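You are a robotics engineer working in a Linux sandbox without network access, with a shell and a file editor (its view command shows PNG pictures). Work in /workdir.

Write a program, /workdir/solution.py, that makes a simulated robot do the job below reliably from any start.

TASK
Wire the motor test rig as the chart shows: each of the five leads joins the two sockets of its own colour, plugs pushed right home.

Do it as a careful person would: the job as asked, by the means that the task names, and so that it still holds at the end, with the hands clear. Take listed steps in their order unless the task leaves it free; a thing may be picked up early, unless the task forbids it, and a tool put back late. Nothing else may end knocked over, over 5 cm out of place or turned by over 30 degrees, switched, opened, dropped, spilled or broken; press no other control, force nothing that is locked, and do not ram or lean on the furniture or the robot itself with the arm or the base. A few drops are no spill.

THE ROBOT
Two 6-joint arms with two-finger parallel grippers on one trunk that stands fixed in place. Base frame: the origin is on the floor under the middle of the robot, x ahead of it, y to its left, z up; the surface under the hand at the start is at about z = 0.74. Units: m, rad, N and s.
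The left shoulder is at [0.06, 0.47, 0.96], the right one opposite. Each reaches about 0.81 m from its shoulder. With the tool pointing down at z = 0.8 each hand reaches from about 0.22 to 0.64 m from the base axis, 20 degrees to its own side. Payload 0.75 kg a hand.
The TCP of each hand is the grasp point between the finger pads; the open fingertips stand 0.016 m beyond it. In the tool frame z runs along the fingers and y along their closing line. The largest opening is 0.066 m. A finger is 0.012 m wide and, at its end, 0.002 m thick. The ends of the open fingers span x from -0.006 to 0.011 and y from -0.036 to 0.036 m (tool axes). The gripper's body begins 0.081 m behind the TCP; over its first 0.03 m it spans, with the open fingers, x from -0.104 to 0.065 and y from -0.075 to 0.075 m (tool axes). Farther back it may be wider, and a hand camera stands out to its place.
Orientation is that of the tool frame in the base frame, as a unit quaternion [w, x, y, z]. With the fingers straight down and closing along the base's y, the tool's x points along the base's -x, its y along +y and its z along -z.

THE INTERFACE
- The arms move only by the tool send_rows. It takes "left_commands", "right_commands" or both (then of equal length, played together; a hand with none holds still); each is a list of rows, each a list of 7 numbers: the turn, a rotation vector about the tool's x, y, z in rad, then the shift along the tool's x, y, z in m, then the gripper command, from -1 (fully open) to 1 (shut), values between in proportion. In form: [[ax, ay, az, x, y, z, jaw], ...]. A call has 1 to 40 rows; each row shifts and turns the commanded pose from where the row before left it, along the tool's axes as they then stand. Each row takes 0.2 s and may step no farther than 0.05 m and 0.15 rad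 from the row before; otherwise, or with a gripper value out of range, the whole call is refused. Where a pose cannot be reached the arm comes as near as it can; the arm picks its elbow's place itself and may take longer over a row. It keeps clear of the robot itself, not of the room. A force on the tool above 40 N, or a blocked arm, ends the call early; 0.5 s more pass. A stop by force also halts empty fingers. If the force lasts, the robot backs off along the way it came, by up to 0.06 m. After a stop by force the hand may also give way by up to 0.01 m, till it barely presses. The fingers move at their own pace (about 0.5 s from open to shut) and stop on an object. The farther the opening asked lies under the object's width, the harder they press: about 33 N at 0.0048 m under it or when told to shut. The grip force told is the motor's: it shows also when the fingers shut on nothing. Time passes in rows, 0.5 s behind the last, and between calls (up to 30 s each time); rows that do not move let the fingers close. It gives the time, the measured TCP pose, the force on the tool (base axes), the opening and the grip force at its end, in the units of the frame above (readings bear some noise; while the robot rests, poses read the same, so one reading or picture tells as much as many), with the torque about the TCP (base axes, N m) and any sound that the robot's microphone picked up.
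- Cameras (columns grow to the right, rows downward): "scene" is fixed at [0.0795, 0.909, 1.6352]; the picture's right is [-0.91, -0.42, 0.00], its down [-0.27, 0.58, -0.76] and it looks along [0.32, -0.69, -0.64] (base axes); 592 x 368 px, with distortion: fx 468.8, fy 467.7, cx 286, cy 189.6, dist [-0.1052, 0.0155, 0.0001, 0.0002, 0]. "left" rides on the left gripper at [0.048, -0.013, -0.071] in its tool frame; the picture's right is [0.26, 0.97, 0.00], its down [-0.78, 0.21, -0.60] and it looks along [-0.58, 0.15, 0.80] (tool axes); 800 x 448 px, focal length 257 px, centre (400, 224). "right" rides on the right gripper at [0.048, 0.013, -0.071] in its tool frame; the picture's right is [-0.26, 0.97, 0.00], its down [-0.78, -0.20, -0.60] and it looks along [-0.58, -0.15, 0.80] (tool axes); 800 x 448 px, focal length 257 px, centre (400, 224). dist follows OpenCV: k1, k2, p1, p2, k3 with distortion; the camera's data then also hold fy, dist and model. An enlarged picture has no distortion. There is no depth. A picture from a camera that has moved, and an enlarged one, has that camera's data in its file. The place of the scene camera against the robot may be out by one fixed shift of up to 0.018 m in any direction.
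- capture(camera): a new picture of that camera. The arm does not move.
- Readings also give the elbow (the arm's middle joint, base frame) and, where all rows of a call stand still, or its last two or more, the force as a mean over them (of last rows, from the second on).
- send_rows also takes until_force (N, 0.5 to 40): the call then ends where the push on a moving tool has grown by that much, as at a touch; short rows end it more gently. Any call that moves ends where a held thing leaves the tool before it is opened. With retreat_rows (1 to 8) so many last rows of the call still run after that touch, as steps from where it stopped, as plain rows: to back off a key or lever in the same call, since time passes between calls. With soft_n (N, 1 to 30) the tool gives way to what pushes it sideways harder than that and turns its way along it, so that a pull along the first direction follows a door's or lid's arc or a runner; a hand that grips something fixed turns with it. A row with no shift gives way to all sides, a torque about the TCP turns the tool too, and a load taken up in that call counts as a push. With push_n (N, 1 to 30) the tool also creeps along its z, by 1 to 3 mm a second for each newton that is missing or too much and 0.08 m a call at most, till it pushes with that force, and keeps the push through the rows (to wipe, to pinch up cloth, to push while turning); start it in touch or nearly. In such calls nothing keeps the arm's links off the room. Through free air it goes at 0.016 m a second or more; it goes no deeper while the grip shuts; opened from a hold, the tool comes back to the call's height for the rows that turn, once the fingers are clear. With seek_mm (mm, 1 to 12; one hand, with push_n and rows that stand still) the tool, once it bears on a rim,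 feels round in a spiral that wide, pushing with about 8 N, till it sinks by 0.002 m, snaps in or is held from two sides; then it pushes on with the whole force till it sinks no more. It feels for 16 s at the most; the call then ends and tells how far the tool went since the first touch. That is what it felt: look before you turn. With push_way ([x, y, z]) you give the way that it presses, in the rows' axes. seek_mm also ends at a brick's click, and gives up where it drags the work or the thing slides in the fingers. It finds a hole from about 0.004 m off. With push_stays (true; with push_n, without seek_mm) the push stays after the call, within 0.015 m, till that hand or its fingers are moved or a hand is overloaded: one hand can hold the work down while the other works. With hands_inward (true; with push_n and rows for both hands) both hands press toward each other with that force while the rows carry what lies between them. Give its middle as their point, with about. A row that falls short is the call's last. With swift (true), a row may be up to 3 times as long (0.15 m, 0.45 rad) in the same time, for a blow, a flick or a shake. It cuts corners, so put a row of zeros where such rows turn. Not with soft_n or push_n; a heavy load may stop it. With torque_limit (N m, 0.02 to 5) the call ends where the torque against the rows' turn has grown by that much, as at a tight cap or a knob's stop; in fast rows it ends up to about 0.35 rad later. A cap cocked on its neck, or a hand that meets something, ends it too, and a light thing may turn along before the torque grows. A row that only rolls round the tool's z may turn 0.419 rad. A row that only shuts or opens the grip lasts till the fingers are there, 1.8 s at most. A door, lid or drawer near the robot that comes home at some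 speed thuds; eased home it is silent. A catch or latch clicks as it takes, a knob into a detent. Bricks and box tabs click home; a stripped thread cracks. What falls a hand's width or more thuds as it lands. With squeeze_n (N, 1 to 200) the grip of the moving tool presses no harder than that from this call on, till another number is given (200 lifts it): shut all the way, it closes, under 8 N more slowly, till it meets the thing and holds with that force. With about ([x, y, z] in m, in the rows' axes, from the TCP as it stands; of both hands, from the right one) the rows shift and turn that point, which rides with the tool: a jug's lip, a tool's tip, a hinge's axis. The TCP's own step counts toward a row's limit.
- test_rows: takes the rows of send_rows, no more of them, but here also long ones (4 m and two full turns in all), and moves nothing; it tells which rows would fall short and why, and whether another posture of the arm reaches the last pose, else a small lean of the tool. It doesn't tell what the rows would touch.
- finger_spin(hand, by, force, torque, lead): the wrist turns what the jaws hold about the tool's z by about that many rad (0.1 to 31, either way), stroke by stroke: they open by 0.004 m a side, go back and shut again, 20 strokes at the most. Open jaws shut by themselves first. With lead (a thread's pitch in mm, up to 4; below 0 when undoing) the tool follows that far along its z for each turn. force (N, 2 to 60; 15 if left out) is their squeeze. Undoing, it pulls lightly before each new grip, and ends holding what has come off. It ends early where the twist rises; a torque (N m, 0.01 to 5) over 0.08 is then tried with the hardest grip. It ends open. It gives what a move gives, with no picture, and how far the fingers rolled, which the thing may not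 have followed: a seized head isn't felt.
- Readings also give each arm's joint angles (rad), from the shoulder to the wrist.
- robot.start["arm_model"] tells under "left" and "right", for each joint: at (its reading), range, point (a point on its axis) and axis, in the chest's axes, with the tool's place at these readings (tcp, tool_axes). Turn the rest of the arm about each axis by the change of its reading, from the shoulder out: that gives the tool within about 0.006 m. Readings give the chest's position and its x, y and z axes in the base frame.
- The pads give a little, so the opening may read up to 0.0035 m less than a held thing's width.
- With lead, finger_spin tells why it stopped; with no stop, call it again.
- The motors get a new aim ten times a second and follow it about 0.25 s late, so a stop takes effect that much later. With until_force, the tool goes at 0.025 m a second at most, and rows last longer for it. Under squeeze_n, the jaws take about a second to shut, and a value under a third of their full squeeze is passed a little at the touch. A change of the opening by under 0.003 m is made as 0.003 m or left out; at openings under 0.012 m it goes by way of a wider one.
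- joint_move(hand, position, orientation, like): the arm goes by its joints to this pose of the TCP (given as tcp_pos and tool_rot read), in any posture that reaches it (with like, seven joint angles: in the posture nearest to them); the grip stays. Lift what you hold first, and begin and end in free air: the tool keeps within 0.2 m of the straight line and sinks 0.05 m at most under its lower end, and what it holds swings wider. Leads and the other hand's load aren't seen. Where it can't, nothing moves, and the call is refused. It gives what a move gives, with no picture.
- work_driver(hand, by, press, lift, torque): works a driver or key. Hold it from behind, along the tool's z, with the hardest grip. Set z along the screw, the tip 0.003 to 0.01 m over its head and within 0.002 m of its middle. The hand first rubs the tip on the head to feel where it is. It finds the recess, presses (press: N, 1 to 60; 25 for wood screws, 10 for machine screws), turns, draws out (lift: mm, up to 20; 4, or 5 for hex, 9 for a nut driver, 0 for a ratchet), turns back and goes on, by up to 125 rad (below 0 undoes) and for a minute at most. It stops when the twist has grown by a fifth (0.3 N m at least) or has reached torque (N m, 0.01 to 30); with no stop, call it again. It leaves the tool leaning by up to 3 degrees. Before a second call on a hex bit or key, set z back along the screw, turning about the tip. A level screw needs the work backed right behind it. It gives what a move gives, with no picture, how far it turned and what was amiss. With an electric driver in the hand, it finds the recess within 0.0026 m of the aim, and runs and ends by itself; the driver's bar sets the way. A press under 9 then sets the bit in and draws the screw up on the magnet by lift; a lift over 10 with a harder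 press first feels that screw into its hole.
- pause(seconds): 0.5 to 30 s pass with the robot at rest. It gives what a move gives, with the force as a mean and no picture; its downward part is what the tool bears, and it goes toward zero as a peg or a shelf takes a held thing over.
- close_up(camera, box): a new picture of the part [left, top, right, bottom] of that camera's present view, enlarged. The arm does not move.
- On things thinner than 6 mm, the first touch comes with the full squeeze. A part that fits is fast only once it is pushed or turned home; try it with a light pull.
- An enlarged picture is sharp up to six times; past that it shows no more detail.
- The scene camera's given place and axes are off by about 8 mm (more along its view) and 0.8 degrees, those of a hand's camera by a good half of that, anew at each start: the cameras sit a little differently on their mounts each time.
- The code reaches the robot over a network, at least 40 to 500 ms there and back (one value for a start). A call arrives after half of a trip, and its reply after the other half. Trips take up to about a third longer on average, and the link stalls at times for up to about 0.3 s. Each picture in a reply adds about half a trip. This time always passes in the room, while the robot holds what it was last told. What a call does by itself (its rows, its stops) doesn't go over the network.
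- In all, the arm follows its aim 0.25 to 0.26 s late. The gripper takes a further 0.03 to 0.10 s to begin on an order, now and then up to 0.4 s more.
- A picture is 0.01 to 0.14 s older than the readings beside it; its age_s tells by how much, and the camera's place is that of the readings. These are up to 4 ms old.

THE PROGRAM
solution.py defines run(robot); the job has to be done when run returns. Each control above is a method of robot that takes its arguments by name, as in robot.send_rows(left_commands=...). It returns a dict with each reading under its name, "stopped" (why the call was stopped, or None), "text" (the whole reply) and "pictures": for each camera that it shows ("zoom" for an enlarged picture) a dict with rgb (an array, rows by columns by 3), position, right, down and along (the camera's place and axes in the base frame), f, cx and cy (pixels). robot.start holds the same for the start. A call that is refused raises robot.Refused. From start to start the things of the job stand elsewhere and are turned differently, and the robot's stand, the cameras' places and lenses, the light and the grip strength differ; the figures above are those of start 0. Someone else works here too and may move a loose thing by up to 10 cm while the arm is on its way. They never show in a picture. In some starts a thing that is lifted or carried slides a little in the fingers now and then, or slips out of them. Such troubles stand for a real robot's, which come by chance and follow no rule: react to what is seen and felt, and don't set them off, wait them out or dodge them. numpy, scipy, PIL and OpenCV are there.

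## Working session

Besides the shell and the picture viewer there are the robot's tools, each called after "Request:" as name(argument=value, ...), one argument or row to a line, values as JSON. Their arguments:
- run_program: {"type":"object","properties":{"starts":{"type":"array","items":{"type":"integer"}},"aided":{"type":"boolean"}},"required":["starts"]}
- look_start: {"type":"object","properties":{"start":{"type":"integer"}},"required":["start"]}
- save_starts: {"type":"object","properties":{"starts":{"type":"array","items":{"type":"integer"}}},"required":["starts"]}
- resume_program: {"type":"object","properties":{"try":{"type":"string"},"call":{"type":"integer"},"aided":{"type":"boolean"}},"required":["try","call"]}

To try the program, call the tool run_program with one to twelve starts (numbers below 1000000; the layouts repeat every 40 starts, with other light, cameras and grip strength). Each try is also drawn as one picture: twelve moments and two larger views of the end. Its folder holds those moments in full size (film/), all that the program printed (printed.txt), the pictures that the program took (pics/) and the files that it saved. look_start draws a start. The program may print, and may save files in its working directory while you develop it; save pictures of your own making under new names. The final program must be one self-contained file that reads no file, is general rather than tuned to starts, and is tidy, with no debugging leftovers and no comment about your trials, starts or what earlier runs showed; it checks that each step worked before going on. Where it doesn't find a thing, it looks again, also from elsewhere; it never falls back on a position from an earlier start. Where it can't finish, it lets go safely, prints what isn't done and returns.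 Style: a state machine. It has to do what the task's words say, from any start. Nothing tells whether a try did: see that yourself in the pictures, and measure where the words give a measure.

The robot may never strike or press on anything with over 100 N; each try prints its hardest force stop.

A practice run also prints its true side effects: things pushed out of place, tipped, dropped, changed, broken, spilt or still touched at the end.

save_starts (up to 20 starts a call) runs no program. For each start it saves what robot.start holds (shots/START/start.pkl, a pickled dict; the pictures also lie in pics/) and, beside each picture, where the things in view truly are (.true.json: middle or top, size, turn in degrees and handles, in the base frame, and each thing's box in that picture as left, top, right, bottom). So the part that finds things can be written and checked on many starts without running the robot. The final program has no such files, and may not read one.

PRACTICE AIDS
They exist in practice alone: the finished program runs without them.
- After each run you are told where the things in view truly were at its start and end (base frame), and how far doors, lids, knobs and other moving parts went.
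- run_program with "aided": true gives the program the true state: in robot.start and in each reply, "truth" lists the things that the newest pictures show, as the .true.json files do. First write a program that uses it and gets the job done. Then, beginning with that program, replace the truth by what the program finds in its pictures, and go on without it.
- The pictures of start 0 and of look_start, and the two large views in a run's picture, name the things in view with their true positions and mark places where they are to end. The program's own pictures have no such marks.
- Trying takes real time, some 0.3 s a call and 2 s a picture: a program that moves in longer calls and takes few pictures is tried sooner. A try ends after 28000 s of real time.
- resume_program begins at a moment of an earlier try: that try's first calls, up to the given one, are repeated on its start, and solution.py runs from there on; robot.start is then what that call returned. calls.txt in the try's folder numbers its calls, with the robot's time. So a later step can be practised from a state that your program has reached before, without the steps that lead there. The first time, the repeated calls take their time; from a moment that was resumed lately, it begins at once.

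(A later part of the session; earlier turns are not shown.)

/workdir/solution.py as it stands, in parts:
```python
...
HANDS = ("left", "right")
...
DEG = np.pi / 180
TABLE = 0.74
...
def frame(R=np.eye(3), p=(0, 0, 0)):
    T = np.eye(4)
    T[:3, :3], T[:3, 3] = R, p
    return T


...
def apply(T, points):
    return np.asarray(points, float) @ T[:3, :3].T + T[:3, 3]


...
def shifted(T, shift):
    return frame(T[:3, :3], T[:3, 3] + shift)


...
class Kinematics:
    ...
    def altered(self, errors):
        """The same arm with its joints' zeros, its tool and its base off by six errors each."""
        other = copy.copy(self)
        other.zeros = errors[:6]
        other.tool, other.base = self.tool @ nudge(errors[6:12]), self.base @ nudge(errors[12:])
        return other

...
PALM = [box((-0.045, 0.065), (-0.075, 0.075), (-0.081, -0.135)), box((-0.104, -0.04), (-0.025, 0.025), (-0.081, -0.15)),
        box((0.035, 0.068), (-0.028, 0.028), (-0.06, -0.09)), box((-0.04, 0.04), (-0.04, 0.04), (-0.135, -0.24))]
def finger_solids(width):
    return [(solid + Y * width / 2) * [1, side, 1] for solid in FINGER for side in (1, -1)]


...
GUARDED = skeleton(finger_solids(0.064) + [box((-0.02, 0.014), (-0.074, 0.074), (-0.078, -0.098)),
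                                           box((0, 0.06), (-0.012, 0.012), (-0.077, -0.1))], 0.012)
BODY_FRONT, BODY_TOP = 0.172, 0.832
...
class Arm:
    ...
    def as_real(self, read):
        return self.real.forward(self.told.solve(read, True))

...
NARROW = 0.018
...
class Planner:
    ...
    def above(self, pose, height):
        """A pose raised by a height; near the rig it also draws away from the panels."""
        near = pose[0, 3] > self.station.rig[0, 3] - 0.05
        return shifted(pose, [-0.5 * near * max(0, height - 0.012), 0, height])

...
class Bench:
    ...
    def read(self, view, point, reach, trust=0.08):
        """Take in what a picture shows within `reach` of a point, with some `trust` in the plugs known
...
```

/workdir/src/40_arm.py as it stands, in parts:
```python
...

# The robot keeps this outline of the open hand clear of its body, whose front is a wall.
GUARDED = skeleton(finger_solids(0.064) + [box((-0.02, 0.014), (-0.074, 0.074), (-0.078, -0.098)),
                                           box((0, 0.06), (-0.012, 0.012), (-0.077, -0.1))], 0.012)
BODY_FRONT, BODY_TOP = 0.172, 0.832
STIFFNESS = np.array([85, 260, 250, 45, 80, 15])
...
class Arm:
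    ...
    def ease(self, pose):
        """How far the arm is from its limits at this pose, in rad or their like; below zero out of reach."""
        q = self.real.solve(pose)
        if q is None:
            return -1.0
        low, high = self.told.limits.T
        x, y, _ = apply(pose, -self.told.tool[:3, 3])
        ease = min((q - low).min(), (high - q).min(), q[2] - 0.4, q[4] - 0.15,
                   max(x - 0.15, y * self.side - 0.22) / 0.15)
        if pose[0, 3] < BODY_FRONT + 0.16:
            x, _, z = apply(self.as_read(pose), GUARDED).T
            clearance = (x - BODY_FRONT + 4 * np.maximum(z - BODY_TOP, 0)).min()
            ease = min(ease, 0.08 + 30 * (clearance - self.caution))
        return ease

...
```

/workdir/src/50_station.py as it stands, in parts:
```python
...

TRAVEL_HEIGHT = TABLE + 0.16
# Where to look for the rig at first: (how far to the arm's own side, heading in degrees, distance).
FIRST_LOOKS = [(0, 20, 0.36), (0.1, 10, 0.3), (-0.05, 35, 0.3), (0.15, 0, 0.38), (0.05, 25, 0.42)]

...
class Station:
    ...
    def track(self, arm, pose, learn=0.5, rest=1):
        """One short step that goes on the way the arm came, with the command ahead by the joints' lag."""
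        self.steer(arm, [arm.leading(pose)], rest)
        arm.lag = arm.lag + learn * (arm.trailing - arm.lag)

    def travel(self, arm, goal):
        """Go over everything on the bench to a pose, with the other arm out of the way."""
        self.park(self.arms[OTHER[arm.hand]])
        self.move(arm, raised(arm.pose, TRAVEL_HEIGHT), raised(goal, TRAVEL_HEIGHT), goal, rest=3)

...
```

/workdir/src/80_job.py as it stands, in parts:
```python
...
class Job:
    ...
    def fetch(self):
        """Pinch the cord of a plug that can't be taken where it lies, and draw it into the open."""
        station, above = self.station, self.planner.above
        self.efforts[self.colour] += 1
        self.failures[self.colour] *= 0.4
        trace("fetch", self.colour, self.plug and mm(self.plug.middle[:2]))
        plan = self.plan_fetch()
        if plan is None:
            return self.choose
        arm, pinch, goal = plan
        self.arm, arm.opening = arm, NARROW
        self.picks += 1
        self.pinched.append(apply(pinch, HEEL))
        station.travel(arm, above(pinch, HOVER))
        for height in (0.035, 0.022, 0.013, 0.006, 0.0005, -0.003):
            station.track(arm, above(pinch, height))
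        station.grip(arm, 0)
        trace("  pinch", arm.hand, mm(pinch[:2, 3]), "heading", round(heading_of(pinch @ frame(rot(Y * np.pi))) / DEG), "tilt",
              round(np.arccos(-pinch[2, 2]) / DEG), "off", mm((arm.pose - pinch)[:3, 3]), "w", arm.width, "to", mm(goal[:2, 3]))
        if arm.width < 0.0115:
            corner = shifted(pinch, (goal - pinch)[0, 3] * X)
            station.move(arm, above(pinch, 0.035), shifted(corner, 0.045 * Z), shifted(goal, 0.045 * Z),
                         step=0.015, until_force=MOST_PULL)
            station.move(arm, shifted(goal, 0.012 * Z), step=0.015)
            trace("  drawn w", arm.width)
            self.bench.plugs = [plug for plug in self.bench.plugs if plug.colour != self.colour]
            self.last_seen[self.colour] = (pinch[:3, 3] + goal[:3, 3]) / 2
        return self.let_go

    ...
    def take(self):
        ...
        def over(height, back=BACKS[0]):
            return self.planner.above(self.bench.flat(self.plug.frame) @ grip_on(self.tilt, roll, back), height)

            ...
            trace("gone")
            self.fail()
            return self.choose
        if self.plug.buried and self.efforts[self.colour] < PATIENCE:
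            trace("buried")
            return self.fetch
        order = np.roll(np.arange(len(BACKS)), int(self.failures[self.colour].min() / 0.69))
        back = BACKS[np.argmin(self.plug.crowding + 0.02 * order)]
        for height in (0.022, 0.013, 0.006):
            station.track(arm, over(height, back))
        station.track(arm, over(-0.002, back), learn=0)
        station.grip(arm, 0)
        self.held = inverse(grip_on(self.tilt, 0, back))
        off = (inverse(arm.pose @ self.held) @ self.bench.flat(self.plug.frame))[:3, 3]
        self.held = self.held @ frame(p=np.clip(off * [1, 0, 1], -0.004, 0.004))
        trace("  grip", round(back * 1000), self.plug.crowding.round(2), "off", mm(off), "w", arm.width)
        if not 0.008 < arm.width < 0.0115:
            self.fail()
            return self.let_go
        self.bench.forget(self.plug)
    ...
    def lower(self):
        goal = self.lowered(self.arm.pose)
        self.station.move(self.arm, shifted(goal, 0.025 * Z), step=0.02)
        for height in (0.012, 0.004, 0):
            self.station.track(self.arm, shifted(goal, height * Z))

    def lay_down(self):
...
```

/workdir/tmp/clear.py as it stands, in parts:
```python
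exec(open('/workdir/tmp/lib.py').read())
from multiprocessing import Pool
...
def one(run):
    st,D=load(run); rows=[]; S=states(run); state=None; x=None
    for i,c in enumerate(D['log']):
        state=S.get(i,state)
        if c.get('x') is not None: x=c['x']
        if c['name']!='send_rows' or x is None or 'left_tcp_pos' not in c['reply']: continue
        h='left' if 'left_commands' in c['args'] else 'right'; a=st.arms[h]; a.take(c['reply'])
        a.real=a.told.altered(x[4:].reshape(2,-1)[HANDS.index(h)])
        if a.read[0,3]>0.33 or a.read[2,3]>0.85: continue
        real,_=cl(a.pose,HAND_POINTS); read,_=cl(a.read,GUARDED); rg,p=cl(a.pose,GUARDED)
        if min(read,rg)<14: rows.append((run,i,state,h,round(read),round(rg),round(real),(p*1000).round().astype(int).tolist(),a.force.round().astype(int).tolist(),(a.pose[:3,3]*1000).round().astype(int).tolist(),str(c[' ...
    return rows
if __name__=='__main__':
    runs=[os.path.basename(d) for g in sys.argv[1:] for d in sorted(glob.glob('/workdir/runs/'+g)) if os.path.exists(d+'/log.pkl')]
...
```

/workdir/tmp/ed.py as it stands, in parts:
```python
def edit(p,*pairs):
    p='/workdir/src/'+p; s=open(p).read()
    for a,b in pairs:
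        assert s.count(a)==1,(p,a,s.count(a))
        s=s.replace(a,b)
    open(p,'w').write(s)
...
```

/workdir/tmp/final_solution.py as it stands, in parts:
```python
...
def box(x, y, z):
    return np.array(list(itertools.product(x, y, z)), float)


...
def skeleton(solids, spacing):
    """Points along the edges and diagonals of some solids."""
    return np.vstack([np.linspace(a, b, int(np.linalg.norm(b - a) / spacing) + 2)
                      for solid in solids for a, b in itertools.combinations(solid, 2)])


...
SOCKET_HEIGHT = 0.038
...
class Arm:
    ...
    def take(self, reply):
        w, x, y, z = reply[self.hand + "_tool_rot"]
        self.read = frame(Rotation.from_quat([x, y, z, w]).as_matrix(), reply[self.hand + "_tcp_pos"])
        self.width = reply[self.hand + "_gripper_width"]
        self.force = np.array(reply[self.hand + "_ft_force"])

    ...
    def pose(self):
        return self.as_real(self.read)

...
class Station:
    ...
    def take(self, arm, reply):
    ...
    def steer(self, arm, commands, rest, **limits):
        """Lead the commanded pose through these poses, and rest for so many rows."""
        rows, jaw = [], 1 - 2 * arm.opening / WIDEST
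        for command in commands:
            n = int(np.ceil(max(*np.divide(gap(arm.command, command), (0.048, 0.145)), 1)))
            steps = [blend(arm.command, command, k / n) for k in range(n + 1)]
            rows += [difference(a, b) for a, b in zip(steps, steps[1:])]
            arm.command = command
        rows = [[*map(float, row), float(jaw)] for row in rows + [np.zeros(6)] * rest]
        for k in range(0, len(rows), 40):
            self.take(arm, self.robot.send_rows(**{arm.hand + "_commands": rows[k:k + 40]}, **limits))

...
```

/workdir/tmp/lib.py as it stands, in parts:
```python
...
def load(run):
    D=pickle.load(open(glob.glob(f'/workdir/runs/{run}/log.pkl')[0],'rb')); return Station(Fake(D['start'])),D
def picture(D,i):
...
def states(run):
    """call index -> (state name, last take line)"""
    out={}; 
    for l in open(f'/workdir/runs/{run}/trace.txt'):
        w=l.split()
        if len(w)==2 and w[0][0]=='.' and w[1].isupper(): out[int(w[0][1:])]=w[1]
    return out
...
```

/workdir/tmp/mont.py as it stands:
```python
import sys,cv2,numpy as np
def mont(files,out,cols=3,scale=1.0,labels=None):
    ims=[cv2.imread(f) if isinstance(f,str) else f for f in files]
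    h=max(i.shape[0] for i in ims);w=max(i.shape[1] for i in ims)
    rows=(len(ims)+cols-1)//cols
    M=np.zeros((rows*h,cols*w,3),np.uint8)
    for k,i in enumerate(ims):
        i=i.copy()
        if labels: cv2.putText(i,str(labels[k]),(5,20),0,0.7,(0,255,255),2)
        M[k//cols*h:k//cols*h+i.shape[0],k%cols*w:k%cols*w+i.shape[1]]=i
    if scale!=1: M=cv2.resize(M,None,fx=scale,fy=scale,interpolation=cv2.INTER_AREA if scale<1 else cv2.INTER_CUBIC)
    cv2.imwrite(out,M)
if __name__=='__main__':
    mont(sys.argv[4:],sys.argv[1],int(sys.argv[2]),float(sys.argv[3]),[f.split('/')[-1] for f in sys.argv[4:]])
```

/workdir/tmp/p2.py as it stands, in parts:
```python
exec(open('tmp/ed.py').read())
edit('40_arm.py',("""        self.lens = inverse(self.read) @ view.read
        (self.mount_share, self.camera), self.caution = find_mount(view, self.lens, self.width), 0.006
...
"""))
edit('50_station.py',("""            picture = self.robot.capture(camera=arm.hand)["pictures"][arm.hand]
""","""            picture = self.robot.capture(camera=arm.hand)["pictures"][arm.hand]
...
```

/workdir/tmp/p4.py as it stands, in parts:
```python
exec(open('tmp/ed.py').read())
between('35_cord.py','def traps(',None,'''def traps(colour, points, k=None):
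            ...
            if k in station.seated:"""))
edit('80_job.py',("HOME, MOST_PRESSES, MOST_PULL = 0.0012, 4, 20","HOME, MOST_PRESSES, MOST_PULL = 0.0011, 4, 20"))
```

```bash
cd /workdir && cat > tmp/q1.py <<'EOF'
exec(open('/workdir/tmp/lib.py').read())
st,D=load('029_start4027')
x=[c['x'] for c in D['log'][:70] if c.get('x') is not None][-1]
for h in HANDS: st.arms[h].real=st.arms[h].told.altered(x[4:].reshape(2,-1)[HANDS.index(h)])
print(x[:4])
a=st.arms['left']
def rep(a,T):
    real=a.as_real(T)
    print('read',T[:3,3].round(4),'real',real[:3,3].round(4),'tilt',np.arccos(-real[2,2])/DEG, np.arccos(-T[2,2])/DEG)
    print(real[:3,:3].round(2))
    for name,P in [('GUARDED',GUARDED),('fing',np.vstack(finger_solids(NARROW)))]+[('palm%d'%i,p) for i,p in enumerate(PALM)]:
        for nm,F in (('read',T),('real',real)):
            W=apply(F,P); v=W[:,0]-BODY_FRONT+4*np.maximum(W[:,2]-BODY_TOP,0); i=v.argmin(); j=W[:,2].argmin()
            print(name,nm,'clear',round(v[i]*1000),P[i].round(3),W[i].round(3),'lowest',W[j].round(3))
w,xq,y,z=[0.21,0.742,0.553,-0.317]
T=frame(Rotation.from_quat([xq,y,z,w]).as_matrix(),[0.2388,0.0366,0.7794])
rep(a,T)
for r in ('030','031'):
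    s=pickle.load(open(f'/workdir/runs/{r}_start4027/s.pkl','rb'))
    s=s if isinstance(s,dict) else s[0]
    print({k:v for k,v in s.items() if k.startswith('left') or k in('text','stopped')})
EOF
python3 tmp/q1.py; cat runs/030_start4027/solution.py; cat runs/030_start4027/printed.txt | head -40
```

```text
[ 0.0079  0.4475 -0.0272  0.7782]
read [0.2388 0.0366 0.7794] real [0.2216 0.0406 0.7662] tilt 40.791480705610226 44.67552139683514
[[ 0.3   0.91 -0.27]
 [ 0.7  -0.41 -0.59]
 [-0.65 -0.01 -0.76]]
GUARDED read clear 17 [ 0.014 -0.074 -0.078] [0.189 0.12  0.828] lowest [0.269 0.023 0.761]
GUARDED real clear 1 [-0.009 -0.074 -0.078] [0.173 0.111 0.832] lowest [0.251 0.024 0.749]
fing read clear 47 [ 0.022 -0.036 -0.043] [0.219 0.091 0.796] lowest [0.247 0.03  0.762]
fing real clear 35 [-0.001 -0.011  0.015] [0.207 0.035 0.756] lowest [0.23  0.033 0.749]
palm0 read clear 27 [ 0.065 -0.075 -0.081] [0.199 0.157 0.794] lowest [0.342 0.112 0.788]
palm0 real clear 23 [ 0.065 -0.075 -0.081] [0.195 0.164 0.786] lowest [0.332 0.103 0.784]
palm1 read clear 191 [-0.04  -0.025 -0.081] [0.227 0.07  0.866] lowest [0.274 0.055 0.864]
palm1 real clear 125 [-0.04  -0.025 -0.081] [0.209 0.071 0.854] lowest [0.255 0.051 0.853]
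palm2 read clear 61 [ 0.035 -0.028 -0.06 ] [0.233 0.109 0.799] lowest [0.293 0.115 0.773]
palm2 real clear 51 [ 0.035 -0.028 -0.06 ] [0.223 0.112 0.789] lowest [0.284 0.112 0.767]
palm3 read clear 136 [ 0.04  -0.04  -0.135] [0.24  0.165 0.849] lowest [0.317 0.141 0.846]
palm3 real clear 106 [ 0.04  -0.04  -0.135] [0.234 0.165 0.843] lowest [0.307 0.132 0.842]
{'stopped': None, 'text': "clock: 191.4\nleft_tcp_pos: [0.2388, 0.0366, 0.7794]\nleft_tool_rot: [0.21, 0.742, 0.553, -0.317]\nleft_ft_force: [-6.0, 13.1, 23.5]\nleft_ft_torque: [0.96, 0.87, -0.17]\nleft_gripper_width: 0.0183\nleft_gripper_force: 0.0\nleft_joint angles: [0.927, 0.593, 0.0, 1.986, 1.482, 0.632, -2.232]\nleft_elbow: [0.1902, 0.2959, 1.1751]\nright_tcp_pos: [0.2768, -0.4306, 1.0009]\nright_tool_rot: [-0.005, -0.028, 0.999, -0.031]\nright_ft_force: [2.5, 1.4, 1.1]\nright_ft_torque: [-0.03, -0.08, -0.07]\nright_gripper_width: 0.066\nright_gripper_force: 0.1\nright_joint angles: [0.232, -0.426, 0.0, 2.19, -0.059, 1.401, 0.185]\nright_elbow: [-0.0079, -0.486, 1.2581]\nleft joints allow a turn about the tool's z of: [0.698, -4.014]\nchest position: [0.0, 0.0001, 0.9599]\nchest axes: [[1.0, 0.0, 0.0], [0.0, 1.0, 0.0], [0.0, 0.0, 1.0]]", 'left_tcp_pos': [0.2388, 0.0366, 0.7794], 'left_tool_rot': [0.21, 0.742, 0.553, -0.317], 'left_ft_force': [-6.0, 13.1, 23.5], 'left_ft_torque': [0.96, 0.87, -0.17], 'left_gripper_width': 0.0183, 'left_gripper_force': 0.0, 'left_joint angles': [0.927, 0.593, 0.0, 1.986, 1.482, 0.632, -2.232], 'left_elbow': [0.1902, 0.2959, 1.1751], "left joints allow a turn about the tool's z of": [0.698, -4.014]}
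{'stopped': "stopped in row 2 (left hand): the force on the tool passed its limit at 40 N (the readings are from after the stop) (hand on the robot's body); the commanded pose is now the measured one", 'text': "clock: 192.7\nleft_tcp_pos: [0.2387, 0.0347, 0.7825]\nleft_tool_rot: [0.216, 0.743, 0.546, -0.321]\nleft_ft_force: [-0.9, 3.8, 7.0]\nleft_ft_torque: [0.48, 0.34, -0.25]\nleft_gripper_width: 0.0183\nleft_gripper_force: 0.0\nleft_joint angles: [0.925, 0.59, 0.0, 1.986, 1.496, 0.641, -2.255]\nleft_elbow: [0.1902, 0.2969, 1.1761]\nright_tcp_pos: [0.2768, -0.4307, 1.0009]\nright_tool_rot: [-0.005, -0.028, 0.999, -0.031]\nright_ft_force: [-0.4, 0.3, 0.2]\nright_ft_torque: [-0.04, -0.06, -0.05]\nright_gripper_width: 0.066\nright_gripper_force: 0.1\nright_joint angles: [0.232, -0.426, 0.0, 2.19, -0.059, 1.401, 0.185]\nright_elbow: [-0.0079, -0.486, 1.2581]\nleft joints allow a turn about the tool's z of: [0.698, -4.014]\nchest position: [0.0, 0.0001, 0.9599]\nchest axes: [[1.0, 0.0, 0.0], [0.0, 1.0, 0.0], [0.0, 0.0, 1.0]]\nstops so far: 1, the hardest at 40 N\nstopped in row 2 (left hand): the force on the tool passed its limit at 40 N (the readings are from after the stop) (hand on the robot's body); the commanded pose is now the measured one", 'left_tcp_pos': [0.2387, 0.0347, 0.7825], 'left_tool_rot': [0.216, 0.743, 0.546, -0.321], 'left_ft_force': [-0.9, 3.8, 7.0], 'left_ft_torque': [0.48, 0.34, -0.25], 'left_gripper_width': 0.0183, 'left_gripper_force': 0.0, 'left_joint angles': [0.925, 0.59, 0.0, 1.986, 1.496, 0.641, -2.255], 'left_elbow': [0.1902, 0.2969, 1.1761], "left joints allow a turn about the tool's z of": [0.698, -4.014]}
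import pickle
def run(robot):
    s=robot.start
    print(s['text'][:900])
    pickle.dump({k:v for k,v in s.items() if k!='pictures'},open('s.pkl','wb'))
    for c in ('scene','left','right'): robot.capture(camera=c)
clock: 191.4
left_tcp_pos: [0.2388, 0.0366, 0.7794]
left_tool_rot: [0.21, 0.742, 0.553, -0.317]
left_ft_force: [-6.0, 13.1, 23.5]
left_ft_torque: [0.96, 0.87, -0.17]
left_gripper_width: 0.0183
left_gripper_force: 0.0
left_joint angles: [0.927, 0.593, 0.0, 1.986, 1.482, 0.632, -2.232]
left_elbow: [0.1902, 0.2959, 1.1751]
right_tcp_pos: [0.2768, -0.4306, 1.0009]
right_tool_rot: [-0.005, -0.028, 0.999, -0.031]
right_ft_force: [2.5, 1.4, 1.1]
right_ft_torque: [-0.03, -0.08, -0.07]
right_gripper_width: 0.066
right_gripper_force: 0.1
right_joint angles: [0.232, -0.426, 0.0, 2.19, -0.059, 1.401, 0.185]
right_elbow: [-0.0079, -0.486, 1.2581]
left joints allow a turn about the tool's z of: [0.698, -4.014]
chest position: [0.0, 0.0001, 0.9599]
chest axes: [[1.0, 0.0, 0.0], [0.0, 1.0, 0.0], [0.0, 0.0, 1.0]]
```

```bash
cd /workdir && grep -n -B10 -A1 joint_move runs/028_start4027/calls.txt | cut -c1-100; cat tmp/explib.py | head -70; head -c 600 runs/028_start4027/calls.txt
```

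```text
63-63 173.9 s close_up
64-64 179.6 s send_rows
65-65 185.8 s send_rows
66-66 186.9 s send_rows
67-67 188.0 s send_rows
68-68 189.1 s send_rows
69-69 190.3 s send_rows
70-70 191.4 s send_rows
71-71 192.7 s send_rows
72-72 195.0 s send_rows
73:73 197.4 s joint_move
74-74 202.3 s send_rows
--
526-526 1111.4 s send_rows
527-527 1112.5 s send_rows
528-528 1113.7 s send_rows
529-529 1114.6 s send_rows
530-530 1115.9 s send_rows
531-531 1117.0 s send_rows
532-532 1118.2 s send_rows
533-533 1119.3 s send_rows
534-534 1121.0 s send_rows
535-535 1123.3 s send_rows
536:536 1125.7 s joint_move
537-537 1130.7 s send_rows
import pickle,time
np.set_printoptions(precision=4,suppress=True,linewidth=200)
def reading_pose(r,h):
    q=r[h+'_tool_rot']; return frame(Rotation.from_quat(list(q[1:])+[q[0]]).as_matrix(),r[h+'_tcp_pos'])
def joints(r,h): return np.array(r[h+'_joint angles'])[[0,1,3,4,5,6]]
def brief(r): return ' | '.join(l for l in r['text'].split('\n') if not l.startswith(('left_','right_','chest','clock')) and 'joints allow' not in l)
def mm(v): return ' '.join('%.1f'%(1000*x) for x in v)
REC=None
def trace(*a,level=0):
    if REC is None:
        if level<=globals().get('VERBOSE',-1): print(*a)
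    else:
        with open('trace.txt','a') as f: print('%s%d'%('.'*level,len(REC.log)),*a,file=f)
class Rec:
    """records all calls"""
    def __init__(s,robot): s._r=robot; s.start=robot.start; s.Refused=robot.Refused; s.log=[]; s.st=None; s.truth=robot.start.get('truth')
    def __getattr__(s,n):
        f=getattr(s._r,n)
        def g(**k):
            r=f(**k); d=dict(r); st=s.st
            if r.get('truth'): s.truth=r['truth']
            e=dict(name=n,args=k,reply=d,cmd={h:a.command for h,a in st.arms.items()})
            if d.get('pictures'):
                d['pictures']={c:dict(p,rgb=cv2.imencode('.jpg',np.ascontiguousarray(p['rgb']),[cv2.IMWRITE_JPEG_QUALITY,97,cv2.IMWRITE_JPEG_SAMPLING_FACTOR,cv2.IMWRITE_JPEG_SAMPLING_FACTOR_444])[1]) for c,p in d['pictures'].items()}
                e['x']=st.calibration and st.calibration.x; e['cov']=st.calibration and st.calibration.covariance; e['seated']=set(st.seated)
            if r.get('stopped') or 'out of reach' in r.get('text',''): trace('STOP',brief(r)[:300])
            s.log.append(e); return r
        return g
    def save(s): pickle.dump(dict(start=dict(s.start),log=s.log),open('log.pkl','wb'))
def true_plugs(truth):
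    out=[]
    for t in truth:
        if t['name'].endswith('plug'):
            c=t['name'].split()[0]; ends=[e for l in truth if l['name']==c+' lead' for e in l['corners']]
            if not ends: continue
            e=min(ends,key=lambda e:np.linalg.norm(np.subtract(e,t['centre']))); d=np.subtract(t['centre'],e)
            hd=np.arctan2(d[1],d[0]); out.append((c,plug_frame(np.array(t['centre'])+0.011*unit(d*[1,1,0]),hd)))
    return out
def peek(station,arm):
    pass
def tell_held(nominal, held):
    D = inverse(nominal) @ held
    return "held %s pitch %.0f" % (mm(D[:3, 3]), np.arcsin(D[2, 0]) / DEG)
1 3.2 s send_rows
2 6.8 s send_rows
3 7.0 s capture
4 14.6 s send_rows
5 14.8 s capture
6 24.1 s send_rows
7 24.4 s capture
8 30.4 s send_rows
9 30.6 s capture
10 36.0 s send_rows
11 36.2 s capture
12 44.6 s send_rows
13 44.9 s capture
14 53.4 s send_rows
15 53.6 s capture
16 58.6 s send_rows
17 62.8 s send_rows
18 63.0 s capture
19 70.6 s send_rows
20 70.8 s capture
21 80.1 s send_rows
22 81.0 s send_rows
23 81.3 s capture
24 89.0 s send_rows
25 89.2 s capture
26 96.5 s send_rows
27 96.8 s capture
28 103.7 s send_rows
29 103.9 s capture
30 110.1 s send_rows
31 110.3 s capture
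32 114.7 s send_
```

```bash
cd /workdir && cat > tmp/desc.py <<'EOF'
exec(open('/workdir/tmp/lib.py').read())
from multiprocessing import Pool
def one(run):
    st,D=load(run); S=states(run); state=None; x=None; seqs=[]; cur=[]
    for i,c in enumerate(D['log']):
        if i in S:
            if cur: seqs.append((run,start,state,cur))
            state=S[i]; cur=[]; start=i
        if c.get('x') is not None: x=c['x']
        if c['name']!='send_rows' or x is None or 'left_tcp_pos' not in c['reply'] or state not in ('FETCH','TAKE'): continue
        h='left' if 'left_commands' in c['args'] else 'right'; a=st.arms[h]; a.take(c['reply'])
        a.real=a.told.altered(x[4:].reshape(2,-1)[HANDS.index(h)])
        rows=c['args'][h+'_commands']
        low=apply(a.pose,np.vstack(finger_solids(NARROW)))[:,2].min()-(x[3]-SOCKET_HEIGHT)
        cur.append((i,h,len(rows),rows[-1][6],low,a.force.copy(),np.array(c['reply'][h+'_ft_torque']),a.pose[:3,3].copy(),np.arccos(-a.pose[2,2])/DEG))
    out=[]
    for run,start,state,cur in seqs:
        g=[k for k,c in enumerate(cur) if c[3]>0.99]
        if not g: continue
        g=g[0]; n=6 if state=='FETCH' else 4
        out.append((run,start,state,cur[g-n:g+1]))
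    return out
if __name__=='__main__':
    runs=[os.path.basename(d) for g in sys.argv[1:] for d in sorted(glob.glob('/workdir/runs/'+g)) if os.path.exists(d+'/log.pkl')]
    with Pool(2) as P: R=sum(P.map(one,runs,1),[])
    pickle.dump(R,open('/workdir/tmp/desc.pkl','wb'))
    for state in ('FETCH','TAKE'):
        Q=[r for r in R if r[2]==state and len(r[3])==(7 if state=='FETCH' else 5)]
        low=np.array([[c[4] for c in r[3]] for r in Q])*1000; F=np.array([[np.linalg.norm(c[5]) for c in r[3]] for r in Q]); Fz=np.array([[c[5][2] for c in r[3]] for r in Q])
        print(state,len(Q))
        for nm,A in (('low',low),('F',F),('Fz',Fz)):
            print(nm); print(np.percentile(A,[0,5,50,95,99,100],axis=0).round(1))
        for k in np.argsort(-F.max(1))[:10]:
            r=Q[k]; print(r[0],r[1],r[3][-1][1],(r[3][-1][7]*1000).round(),'tilt',round(r[3][-1][8]),'low',low[k].round(),'F',F[k].round(),'Fz',Fz[k].round())
EOF
python3 tmp/desc.py '02[0-9]_*'
```

```text
FETCH 312
low
[[29.3 16.1  8.5  2.1 -0.9 -3.6 -3.8]
 [33.6 20.  11.2  3.9 -0.3 -1.1 -1.2]
 [36.9 23.5 14.4  7.5  2.1 -0.1 -0.2]
 [39.5 26.  16.8  9.9  4.7  1.7  1.4]
 [42.4 27.8 17.7 11.4  7.   4.6  3.1]
 [45.6 32.1 22.3 16.2  9.1  7.   9.1]]
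F
[[ 2.3  2.2  1.5  1.6  2.1  2.   1.4]
 [ 2.7  2.6  2.8  2.7  2.9  3.2  2.9]
 [ 3.7  3.8  3.9  4.2  5.3  8.9  8.2]
 [ 8.6 10.4 11.2 11.9 12.3 17.3 13.4]
 [11.6 12.5 13.1 13.5 13.7 20.3 15.9]
 [13.8 14.  15.4 15.5 18.7 25.9 21.1]]
Fz
[[ 1.5  1.3  1.5  1.2  1.7  1.8  0.4]
 [ 2.2  2.2  2.3  2.3  2.4  2.7  2.1]
 [ 3.1  3.1  3.2  3.2  3.5  5.4  5.1]
 [ 4.1  4.   4.2  4.2  6.1 12.4 10.3]
 [ 4.3  4.7  4.6  5.1  9.3 14.9 13.2]
 [ 4.7  5.1  5.2  7.5 13.3 21.2 16.6]]
020_start44 670 left [397.  70. 758.] tilt 16 low [31. 19. 12.  8.  7.  6.  1.] F [ 9. 10. 13. 14. 19. 26. 16.] Fz [ 2.  4.  5.  8. 13. 20. 11.]
020_start67 400 right [ 234. -333.  757.] tilt 15 low [36. 23. 13.  6.  1. -0. -0.] F [ 4.  3.  3.  4.  3. 22. 14.] Fz [ 4.  3.  2.  3.  3. 21. 13.]
021_start95 329 left [429. 160. 759.] tilt 15 low [35. 20. 11.  4.  2.  1.  2.] F [ 4.  5.  3.  7. 16. 22. 21.] Fz [ 4.  3.  3.  3. 10. 17. 17.]
023_start147 57 left [222.  15. 758.] tilt 28 low [36. 20. 13.  6. -0. -0.  0.] F [ 4.  7.  5.  4. 10. 20. 15.] Fz [ 3.  3.  4.  3.  5. 13. 11.]
020_start55 64 left [506. 165. 758.] tilt 15 low [34. 16. 10.  3.  0.  0.  0.] F [ 4. 11. 11. 11. 11. 20. 15.] Fz [ 4.  3.  2.  3.  3. 10.  9.]
022_start42 439 right [407.  20. 757.] tilt 28 low [36. 23. 11.  5. -0. -1. -1.] F [ 4.  4.  4.  4. 13. 20. 17.] Fz [ 3.  3.  4.  4.  7. 10.  8.]
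020_start44 790 right [387. -47. 759.] tilt 15 low [37. 23. 13.  6.  3.  2.  2.] F [ 4.  4.  4.  4. 11. 19. 18.] Fz [ 4.  4.  4.  4.  9. 14. 13.]
020_start44 812 right [392.  51. 760.] tilt 15 low [43. 28. 17. 12.  9.  7.  3.] F [ 4.  4. 10. 12.  7. 19.  7.] Fz [ 3.  3.  4.  5.  6. 11.  7.]
021_start47 367 right [463. -24. 760.] tilt 28 low [36. 22. 14.  5.  3.  2.  3.] F [ 4.  3.  3.  4. 14. 18. 16.] Fz [ 4.  3.  3.  3.  9. 13. 11.]
021_start95 389 left [380. 197. 757.] tilt 15 low [36. 23. 13.  5. -0. -0. -0.] F [ 3.  4.  3.  7. 11. 18. 11.] Fz [ 3.  3.  2.  4.  5. 11.  9.]
TAKE 686
low
[[11.5  6.7  0.4 -3.9 -4.6]
 [18.2 10.   3.2 -1.8 -2.1]
 [21.2 12.1  5.3 -0.4 -0.6]
 [22.9 13.8  7.   0.7  0.5]
 [23.6 14.2  8.4  1.9  2. ]
 [24.6 15.3  9.5  4.9  4.2]]
F
[[ 0.9  1.   1.8  2.7  1.8]
 [ 2.8  2.8  2.9  4.1  4.7]
 [ 4.3  4.6  5.3 11.   9.3]
 [11.9 12.4 12.2 18.3 14.6]
 [15.7 15.7 15.  21.  17.1]
 [18.4 17.3 17.1 35.3 19.8]]
Fz
[[-0.5  0.4  0.3  2.2  1. ]
 [ 2.1  2.1  2.1  3.3  3.3]
 [ 3.1  3.2  3.2  7.7  6.6]
 [ 4.   4.1  4.3 12.7 10.9]
 [ 4.4  4.5  4.7 16.4 13.3]
 [ 4.6  5.2  6.4 31.6 18.1]]
021_start67 903 right [ 293. -359.  759.] tilt 31 low [20. 12.  5. -1. -1.] F [ 4.  4.  6. 35.  2.] Fz [ 4.  4.  5. 32.  1.]
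021_start67 922 right [ 289. -360.  759.] tilt 36 low [22. 13.  4. -0. -1.] F [ 5.  5.  4. 27. 20.] Fz [ 3.  4.  4. 24. 18.]
023_start64 488 left [322.  33. 758.] tilt 19 low [22. 12.  2. -1. -1.] F [ 3.  4. 14. 22. 19.] Fz [3. 3. 3. 9. 7.]
026_start66 128 right [ 411. -383.  760.] tilt 23 low [19. 10.  5. -0.  0.] F [ 8.  7.  7. 22. 13.] Fz [ 4.  3.  4. 18. 11.]
026_start18 91 right [474.  54. 759.] tilt 28 low [21. 15.  7. -0. -1.] F [10.  4.  3. 22. 14.] Fz [3. 4. 3. 9. 6.]
020_start18 227 right [476.  53. 759.] tilt 28 low [21. 11.  2. -0. -1.] F [ 4.  4. 12. 21. 15.] Fz [3. 4. 4. 9. 6.]
021_start67 737 right [ 262. -132.  757.] tilt 14 low [23. 12.  5. -0. -1.] F [ 4.  5.  4. 21. 19.] Fz [ 3.  5.  3. 18. 16.]
021_start62 259 right [301. 132. 758.] tilt 28 low [20. 12.  3. -0. -1.] F [ 4.  4.  7. 21. 10.] Fz [ 2.  4.  4. 11.  7.]
021_start67 154 right [ 292. -133.  758.] tilt 19 low [22. 12.  4. -0. -1.] F [ 4.  4.  4. 21. 13.] Fz [ 3.  3.  3. 16. 10.]
027_start56 173 right [ 506. -205.  761.] tilt 33 low [20. 11.  3.  1. -0.] F [10. 10. 11. 20. 14.] Fz [ 4.  3.  3. 12.  8.]
```

```bash
cd /workdir && cp runs/030_start4027/solution.py tmp/probe.py && cp tmp/probe.py solution.py
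```

```text
(no output)
```

Request:
resume_program(
  try="028_start4027",
  call=532,
)

```text
start 4027: the program ran to its end; ended at 1120 s after 3 calls; force stops 1, the hardest at 40 N; side effects: none; picture: runs/032_start4027/film.png
truly, at the start (base frame, m): blue lead middle [0.209, -0.076, 0.742]; blue plug middle [0.219, 0.092, 0.745], turned -3.0 degrees; blue plug middle [0.198, -0.245, 0.745], turned -4.0 degrees; red lead middle [0.251, 0.056, 0.742]; red plug middle [0.224, 0.223, 0.745], turned -177.0 degrees; red plug middle [0.278, -0.111, 0.745], turned 11.0 degrees; green lead middle [0.391, -0.156, 0.742]; green plug middle [0.417, 0.011, 0.745], turned 173.0 degrees; green plug middle [0.366, -0.323, 0.745], turned -6.0 degrees; black lead middle [0.375, 0.022, 0.743]; black plug middle [0.344, 0.188, 0.745], turned -170.0 degrees; black plug middle [0.407, -0.144, 0.746], turned -79.0 degrees; yellow lead middle [0.335, -0.078, 0.743]; yellow plug middle [0.387, 0.082, 0.746], turned -101.0 degrees; yellow plug middle [0.283, -0.239, 0.745], turned -16.0 degrees; wiring chart middle [0.645, -0.086, 0.873], turned -90.0 degrees
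truly, at the end (base frame, m): blue lead middle [0.318, 0.191, 0.745]; blue plug middle [0.348, 0.35, 0.745], turned 29.0 degrees; blue plug middle [0.239, 0.043, 0.745], turned -90.0 degrees; red lead middle [0.245, 0.108, 0.742]; red plug middle [0.209, 0.273, 0.745], turned 18.0 degrees; red plug middle [0.297, -0.052, 0.745], turned 28.0 degrees; green lead middle [0.347, -0.176, 0.763]; green plug middle [0.434, -0.117, 0.778], turned -88.0 degrees; green plug middle [0.434, -0.245, 0.778], turned 102.0 degrees; black lead middle [0.305, 0.028, 0.748]; black plug middle [0.273, 0.19, 0.746], turned 15.0 degrees; black plug middle [0.311, -0.139, 0.745], turned -177.0 degrees; yellow lead middle [0.244, -0.356, 0.757]; yellow plug middle [0.325, -0.46, 0.746], turned 68.0 degrees; yellow plug middle [0.278, -0.224, 0.746], turned -40.0 degrees; scrap tray middle [0.4, -0.525, 0.751], turned -90.0 degrees
clock: 1119.0
left_tcp_pos: [0.2534, 0.374, 1.0038]
left_tool_rot: [-0.051, 0.048, 0.996, -0.047]
left_ft_force: [2.0, -0.4, 0.9]
left_ft_torque: [-0.04, 0.01, -0.05]
left_gripper_width: 0.0211
left_gripper_force: 0.0
left_joint angles: [0.351, -0.414, 0.0, 2.176, 0.12, 1.45, 0.234]
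left_elbow: [-0.0018, 0.4929, 1.2591]
right_tcp_pos: [0.2705, -0.4168, 0.7674]
right_tool_rot: [0.109, 0.678, 0.718, -0.115]
right_ft_force: [-4.1, -1.8, 3.2]
right_ft_torque: [-0.03, -0.04, -0.01]
right_gripper_width: 0.0
right_gripper_force: 24.6
right_joint angles: [0.503, 0.246, 0.0, 2.524, -0.517, 0.59, 2.477]
right_elbow: [0.1751, -0.407, 1.2361]
right joints allow a turn about the tool's z of: [0.524, -5.411]
chest position: [0.0, 0.0001, 0.9599]
chest axes: [[1.0, 0.0, 0.0], [0.0, 1.0, 0.0], [0.0, 0.0, 1.0]]
stops so far: 2, the hardest at 40 N
```

```bash
cd /workdir && cp tmp/solution_028.py solution.py && md5sum solution.py && ls runs | tail -2
```

```text
a07171170f34025014ab44895e53928b  solution.py
031_start4027
032_start4027
```

```bash
cd /workdir && ls runs/032_start4027/pics; cat runs/032_start4027/printed.txt | tail -5; python3 -c "
import pickle
s=pickle.load(open('runs/032_start4027/s.pkl','rb')); print(s['text'])"; sed -n 515,537p runs/028_start4027/calls.txt
```

```text
590_scene.json
590_scene.png
591_left.json
591_left.png
592_right.json
592_right.png
right_elbow: [0.1751, -0.407, 1.2361]
right joints allow a turn about the tool's z of: [0.524, -5.411]
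chest position: [0.0, 0.0001, 0.9599]
chest axes: [[1.0, 0.0, 0.0], [0.0, 1.0, 0.0], [0.0, 0.0, 1.0]]
stops so far: 2, the hardest at 40 N
clock: 1119.0
left_tcp_pos: [0.2534, 0.374, 1.0038]
left_tool_rot: [-0.051, 0.048, 0.996, -0.047]
left_ft_force: [2.0, -0.4, 0.9]
left_ft_torque: [-0.04, 0.01, -0.05]
left_gripper_width: 0.0211
left_gripper_force: 0.0
left_joint angles: [0.351, -0.414, 0.0, 2.176, 0.12, 1.45, 0.234]
left_elbow: [-0.0018, 0.4929, 1.2591]
right_tcp_pos: [0.2705, -0.4168, 0.7674]
right_tool_rot: [0.109, 0.678, 0.718, -0.115]
right_ft_force: [-4.1, -1.8, 3.2]
right_ft_torque: [-0.03, -0.04, -0.01]
right_gripper_width: 0.0
right_gripper_force: 24.6
right_joint angles: [0.503, 0.246, 0.0, 2.524, -0.517, 0.59, 2.477]
right_elbow: [0.1751, -0.407, 1.2361]
right joints allow a turn about the tool's z of: [0.524, -5.411]
chest position: [0.0, 0.0001, 0.9599]
chest axes: [[1.0, 0.0, 0.0], [0.0, 1.0, 0.0], [0.0, 0.0, 1.0]]
stops so far: 2, the hardest at 40 N
515 1090.7 s send_rows
516 1091.0 s close_up
517 1094.3 s send_rows
518 1094.5 s close_up
519 1097.6 s send_rows
520 1100.7 s send_rows
521 1101.0 s close_up
522 1106.9 s send_rows
523 1108.0 s send_rows
524 1109.2 s send_rows
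525 1110.3 s send_rows
526 1111.4 s send_rows
527 1112.5 s send_rows
528 1113.7 s send_rows
529 1114.6 s send_rows
530 1115.9 s send_rows
531 1117.0 s send_rows
532 1118.2 s send_rows
533 1119.3 s send_rows
534 1121.0 s send_rows
535 1123.3 s send_rows
536 1125.7 s joint_move
537 1130.7 s send_rows
```

View /workdir/runs/032_start4027/pics/590_scene.png

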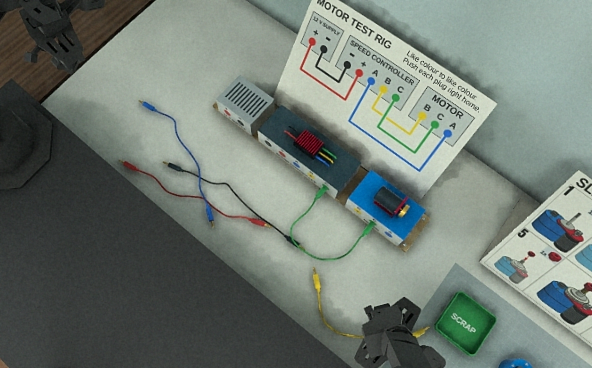

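View /workdir/runs/032_start4027/pics/592_right.png

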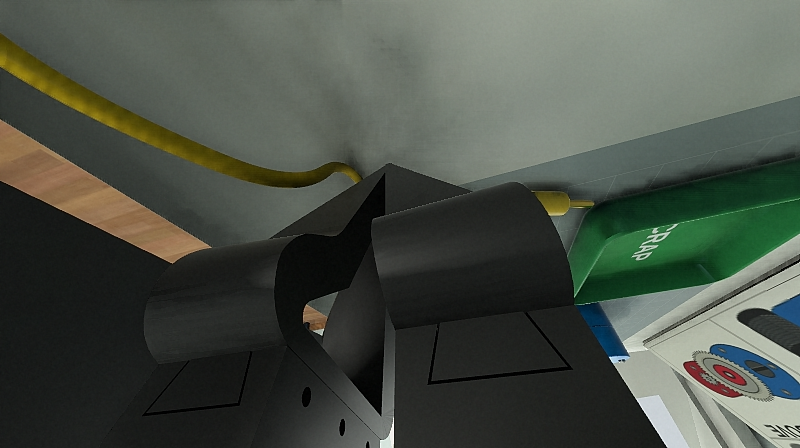

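```bash
cd /workdir && cp -r src tmp/src_028 && cat > tmp/q2.py <<'EOF'
exec(open('/workdir/tmp/lib.py').read())
from multiprocessing import Pool
BULK=[box((-0.02, 0.014), (-0.074, 0.074), (-0.078, -0.098)),box((0, 0.06), (-0.012, 0.012), (-0.077, -0.1))]
OUT=skeleton(finger_solids(0.021)+BULK,0.012)
def one(run):
    st,D=load(run); rows=[]; S=states(run); state=None; x=None
    for i,c in enumerate(D['log']):
        state=S.get(i,state)
        if c.get('x') is not None: x=c['x']
        if c['name']!='send_rows' or x is None or 'left_tcp_pos' not in c['reply']: continue
        h='left' if 'left_commands' in c['args'] else 'right'; a=st.arms[h]; a.take(c['reply'])
        if a.read[0,3]>0.33 or a.read[2,3]>0.9: continue
        a.real=a.told.altered(x[4:].reshape(2,-1)[HANDS.index(h)])
        W=apply(a.pose,OUT); v=np.maximum(W[:,0]-BODY_FRONT,W[:,2]-BODY_TOP); j=v.argmin()
        if v[j]<0.013: rows.append((run,i,state,h,round(v[j]*1000,1),(OUT[j]*1000).round().astype(int).tolist(),(W[j]*1000).round().astype(int).tolist(),a.force.round().astype(int).tolist(),np.round(c['reply'][h+'_ft_torque'],1).tolist()))
    return rows
if __name__=='__main__':
    runs=[os.path.basename(d) for g in sys.argv[1:] for d in sorted(glob.glob('/workdir/runs/'+g)) if os.path.exists(d+'/log.pkl')]
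    with Pool(2) as P: R=P.map(one,runs,1)
    out=[]
    for rows in R:
        groups=[]
        for r in rows:
            if groups and r[1]-groups[-1][-1][1]<4: groups[-1].append(r)
            else: groups.append([r])
        out+=[min(g,key=lambda r:r[4]) for g in groups]
    for r in sorted(out,key=lambda r:r[4]): print(*r)
EOF
python3 tmp/q2.py '02[0-9]_*'
```

```text
023_start90 493 FETCH right 0.8 [14, 74, -78] [171, 133, 833] [-2, -15, 17] [-0.1, 1.4, 0.8]
029_start4027 884 TAKE left 2.9 [-9, -74, -78] [175, 80, 834] [-4, 10, 14] [0.2, 0.5, -0.2]
023_start147 70 FETCH left 4.5 [-20, -74, -78] [176, 79, 836] [-3, 7, 5] [0.1, 0.0, 0.0]
021_start67 70 FETCH left 5.2 [-20, -74, -78] [177, 80, 836] [-4, 8, 6] [0.1, 0.0, 0.0]
020_start44 202 TAKE left 5.3 [14, -74, -98] [177, -108, 835] [-4, 14, 4] [0.1, 0.0, -0.0]
020_start67 70 FETCH left 5.5 [-20, -74, -78] [178, 79, 835] [-1, 6, 5] [0.1, 0.0, -0.0]
020_start44 432 TAKE left 7.3 [14, -74, -78] [179, 142, 839] [-6, 10, 11] [0.1, -0.2, 0.1]
026_start107 68 FETCH left 7.6 [-20, -74, -78] [180, 73, 835] [-5, 7, 4] [0.1, 0.1, -0.1]
021_start67 1013 TAKE left 7.7 [-20, 74, -78] [180, -20, 837] [-5, 12, 6] [-0.0, -0.0, 0.0]
022_start106 611 TAKE right 8.0 [60, -12, -100] [180, 33, 840] [-1, -6, 4] [0.1, 0.0, 0.0]
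021_start66 1504 TAKE right 8.6 [14, -74, -88] [181, -40, 835] [0, 0, 3] [-0.1, 0.1, 0.0]
022_start107 68 FETCH left 8.9 [-20, -74, -78] [181, 75, 840] [-4, 6, 3] [0.1, 0.0, -0.0]
021_start44 274 TAKE right 9.0 [14, -74, -88] [181, -41, 837] [-6, -15, 8] [0.2, 0.0, -0.0]
029_start4027 69 FETCH left 9.1 [-20, -74, -78] [181, 72, 837] [2, -2, 4] [0.1, 0.1, 0.0]
022_start66 430 FETCH left 9.2 [14, 74, -88] [181, 302, 838] [-1, 2, 2] [-0.1, -0.1, -0.0]
021_start67 928 TAKE right 9.6 [60, 12, -100] [182, -367, 807] [-11, -1, 24] [0.0, 0.6, -0.0]
026_start70 263 TAKE right 9.6 [-20, 74, -78] [181, -24, 842] [-4, -7, 4] [-0.1, 0.1, 0.0]
022_start106 644 TAKE right 9.7 [-9, 74, -78] [182, -96, 842] [0, 1, 5] [-0.1, 0.0, 0.0]
023_start91 318 TAKE right 9.7 [14, -74, -78] [182, -177, 838] [-1, -2, 10] [-0.2, 0.0, 0.1]
027_start70 364 TAKE right 9.9 [-20, 74, -78] [182, -24, 836] [-1, -3, 5] [0.0, 0.0, 0.0]
021_start47 381 LET_GO right 10.0 [14, 74, -88] [182, 86, 842] [-3, -9, 2] [0.1, 0.0, -0.1]
022_start53 484 TAKE right 10.4 [-20, 74, -78] [182, -103, 841] [-2, -2, 3] [-0.0, 0.1, 0.0]
029_start4027 533 TAKE left 10.7 [14, -74, -98] [183, -50, 838] [-4, 8, 9] [0.2, 0.1, -0.1]
026_start30 233 TAKE right 10.8 [-20, 74, -78] [183, -25, 837] [-3, -6, 7] [-0.1, -0.0, 0.0]
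021_start67 358 FETCH left 11.0 [-20, -74, -78] [183, -4, 841] [-5, 12, 4] [0.1, -0.0, 0.0]
023_start93 397 TAKE right 11.7 [14, -74, -88] [184, 8, 839] [-4, -10, 8] [-0.0, 0.0, 0.0]
020_start51 176 TAKE right 11.8 [14, -74, -78] [184, -177, 844] [-2, -6, 4] [-0.1, 0.1, 0.1]
023_start90 542 TAKE left 12.4 [-9, -74, -78] [184, 80, 844] [-7, 11, 12] [0.2, -0.2, 0.1]
021_start44 308 TAKE left 12.9 [14, 74, -78] [185, 230, 841] [0, -2, 3] [0.1, 0.1, 0.1]
```

```bash
cd /workdir && cat > tmp/q3.py <<'EOF'
exec(open('tmp/ed.py').read())
edit('40_arm.py',
('''# The robot keeps this outline of the open hand clear of its body, whose front is a wall.
GUARDED = skeleton(finger_solids(0.064) + [box((-0.02, 0.014), (-0.074, 0.074), (-0.078, -0.098)),
                                           box((0, 0.06), (-0.012, 0.012), (-0.077, -0.1))], 0.012)
''','''# The front of the robot's body is a wall. The robot keeps the GUARDED outline of the open hand clear of it, but
# by its readings; the OUTLINE of the hand at work has to be clear of it in reality too.
BULK = [box((-0.02, 0.014), (-0.074, 0.074), (-0.078, -0.098)), box((0, 0.06), (-0.012, 0.012), (-0.077, -0.1))]
GUARDED, OUTLINE = (skeleton(finger_solids(width) + BULK, 0.012) for width in (0.064, 0.021))
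'''),
('''            clearance = (x - BODY_FRONT + 4 * np.maximum(z - BODY_TOP, 0)).min()
            ease = min(ease, 0.08 + 30 * (clearance - self.caution))
''','''            as_read = (x - BODY_FRONT + 4 * np.maximum(z - BODY_TOP, 0)).min()
            x, _, z = apply(pose, OUTLINE).T
            clearance = min(as_read, np.maximum(x - BODY_FRONT, z - BODY_TOP).min())
            ease = min(ease, 0.08 + 30 * (clearance - self.caution))
'''))
edit('50_station.py',
('''TRAVEL_HEIGHT = TABLE + 0.16
''','''TRAVEL_HEIGHT = TABLE + 0.16
TOUCH = 10
'''),
('''    def travel(self, arm, goal):''','''    def descend(self, arm, poses):
        """Go down through these poses, but no farther once the hand bears on something."""
        for pose in poses:
            self.track(arm, pose)
            if arm.force[2] > TOUCH:
                break

    def travel(self, arm, goal):'''))
edit('80_job.py',
('''        for height in (0.035, 0.022, 0.013, 0.006, 0.0005, -0.003):
            station.track(arm, above(pinch, height))
''','''        station.descend(arm, [above(pinch, height) for height in (0.035, 0.022, 0.013, 0.006, 0.0015, -0.001, -0.003)])
'''),
('''        for height in (0.022, 0.013, 0.006):
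            station.track(arm, over(height, back))
        station.track(arm, over(-0.002, back), learn=0)
''','''        station.descend(arm, [over(height, back) for height in (0.022, 0.013, 0.006, 0.0015, -0.002)])
'''),
('''        for height in (0.012, 0.004, 0):
            self.station.track(self.arm, shifted(goal, height * Z))
''','''        self.station.descend(self.arm, [shifted(goal, height * Z) for height in (0.012, 0.004, 0)])
'''))
EOF
python3 tmp/q3.py && cat tmp/build.sh && tmp/build.sh tmp/dev.py && wc -l solution.py; cat tmp/ev.py | head -60
```

```text
#!/bin/bash
# usage: build.sh [experiment.py]
cd /workdir
if [ -n "$1" ]; then cat $(ls src/[0-8]*.py) tmp/explib.py $1 > solution.py; else cat src/*.py > solution.py; fi
python3 -c "import ast;ast.parse(open('/workdir/solution.py').read())" && wc -l solution.py
2043 solution.py
2043 solution.py
import sys,re,glob
# compact event list: clean pick+seat cycles are shortened
for run in sys.argv[1:]:
  for d in sorted(glob.glob('/workdir/runs/'+run)):
    L=[re.sub(r'\s+',' ',re.sub(r'\[[^\]]*\]','',l)).strip() for l in open(d+'/trace.txt') if not l.startswith('.')]
    L=[l for l in L if not re.match(r'\d+ (sight|survey|scan|layers)',l)]
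    groups=[]
    for l in L:
        if re.match(r'\d+ (take|fetch [a-z]+ [0-9N]|search|END)',l) and 'fetch cost' not in l or not groups: groups.append([l])
        else: groups[-1].append(l)
    out=[]
    for g in groups:
        kinds=[l.split()[1] for l in g]; w=g[0].split()
        core=[k for k in kinds if k!='socket']
        if core==['take','grip','line','in','push'] and 'NO SNAP' not in ' '.join(g) and all(float(l.split()[3])>0.7 and float(l.split()[4])<=1.2 for l in g if l.split()[1]=='socket'): out.append(w[2][:3]+w[7])
        elif core==['fetch','fetch','pinch','drawn'] and float(g[3].split()[-1])>0: out.append('F'+w[2][:3]+('?' if w[3]=='None' else ''))
        elif core==['search']: out.append('s')
        else:
            s=[]
            for l in g:
                w=l.split(); k=w[1]
                if k=='line': s.append('line(p%s %s tip %s)'%(w[7],w[8],','.join(w[-3:])) if abs(int(w[7]))>6 or float(w[8])<0.6 else 'line')
                elif k=='in': s.append('in')
                elif k=='MISS': s.append('MISS')
                elif k=='push': s.append('push' if 'NO SNAP' not in l else 'NOSNAP(%s)'%w[-3])
                elif k=='socket':
                    if not(float(w[3])>0.7 and float(w[4])<=1.2): s.append(l)
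                elif k=='STOP': s.append(w[0]+' STOP '+(' '.join(w[2:]).split('|')[-1])[:90])
                else: s.append(l if k in('take','fetch','search','END') and 'cost' not in l else ' '.join(w[1:]))
            out.append('\n  '+'; '.join(s)+'\n  ')
    print('==',d.split('/')[-1],re.sub(r'\n\s*\n','\n',' '.join(out)).rstrip())
```

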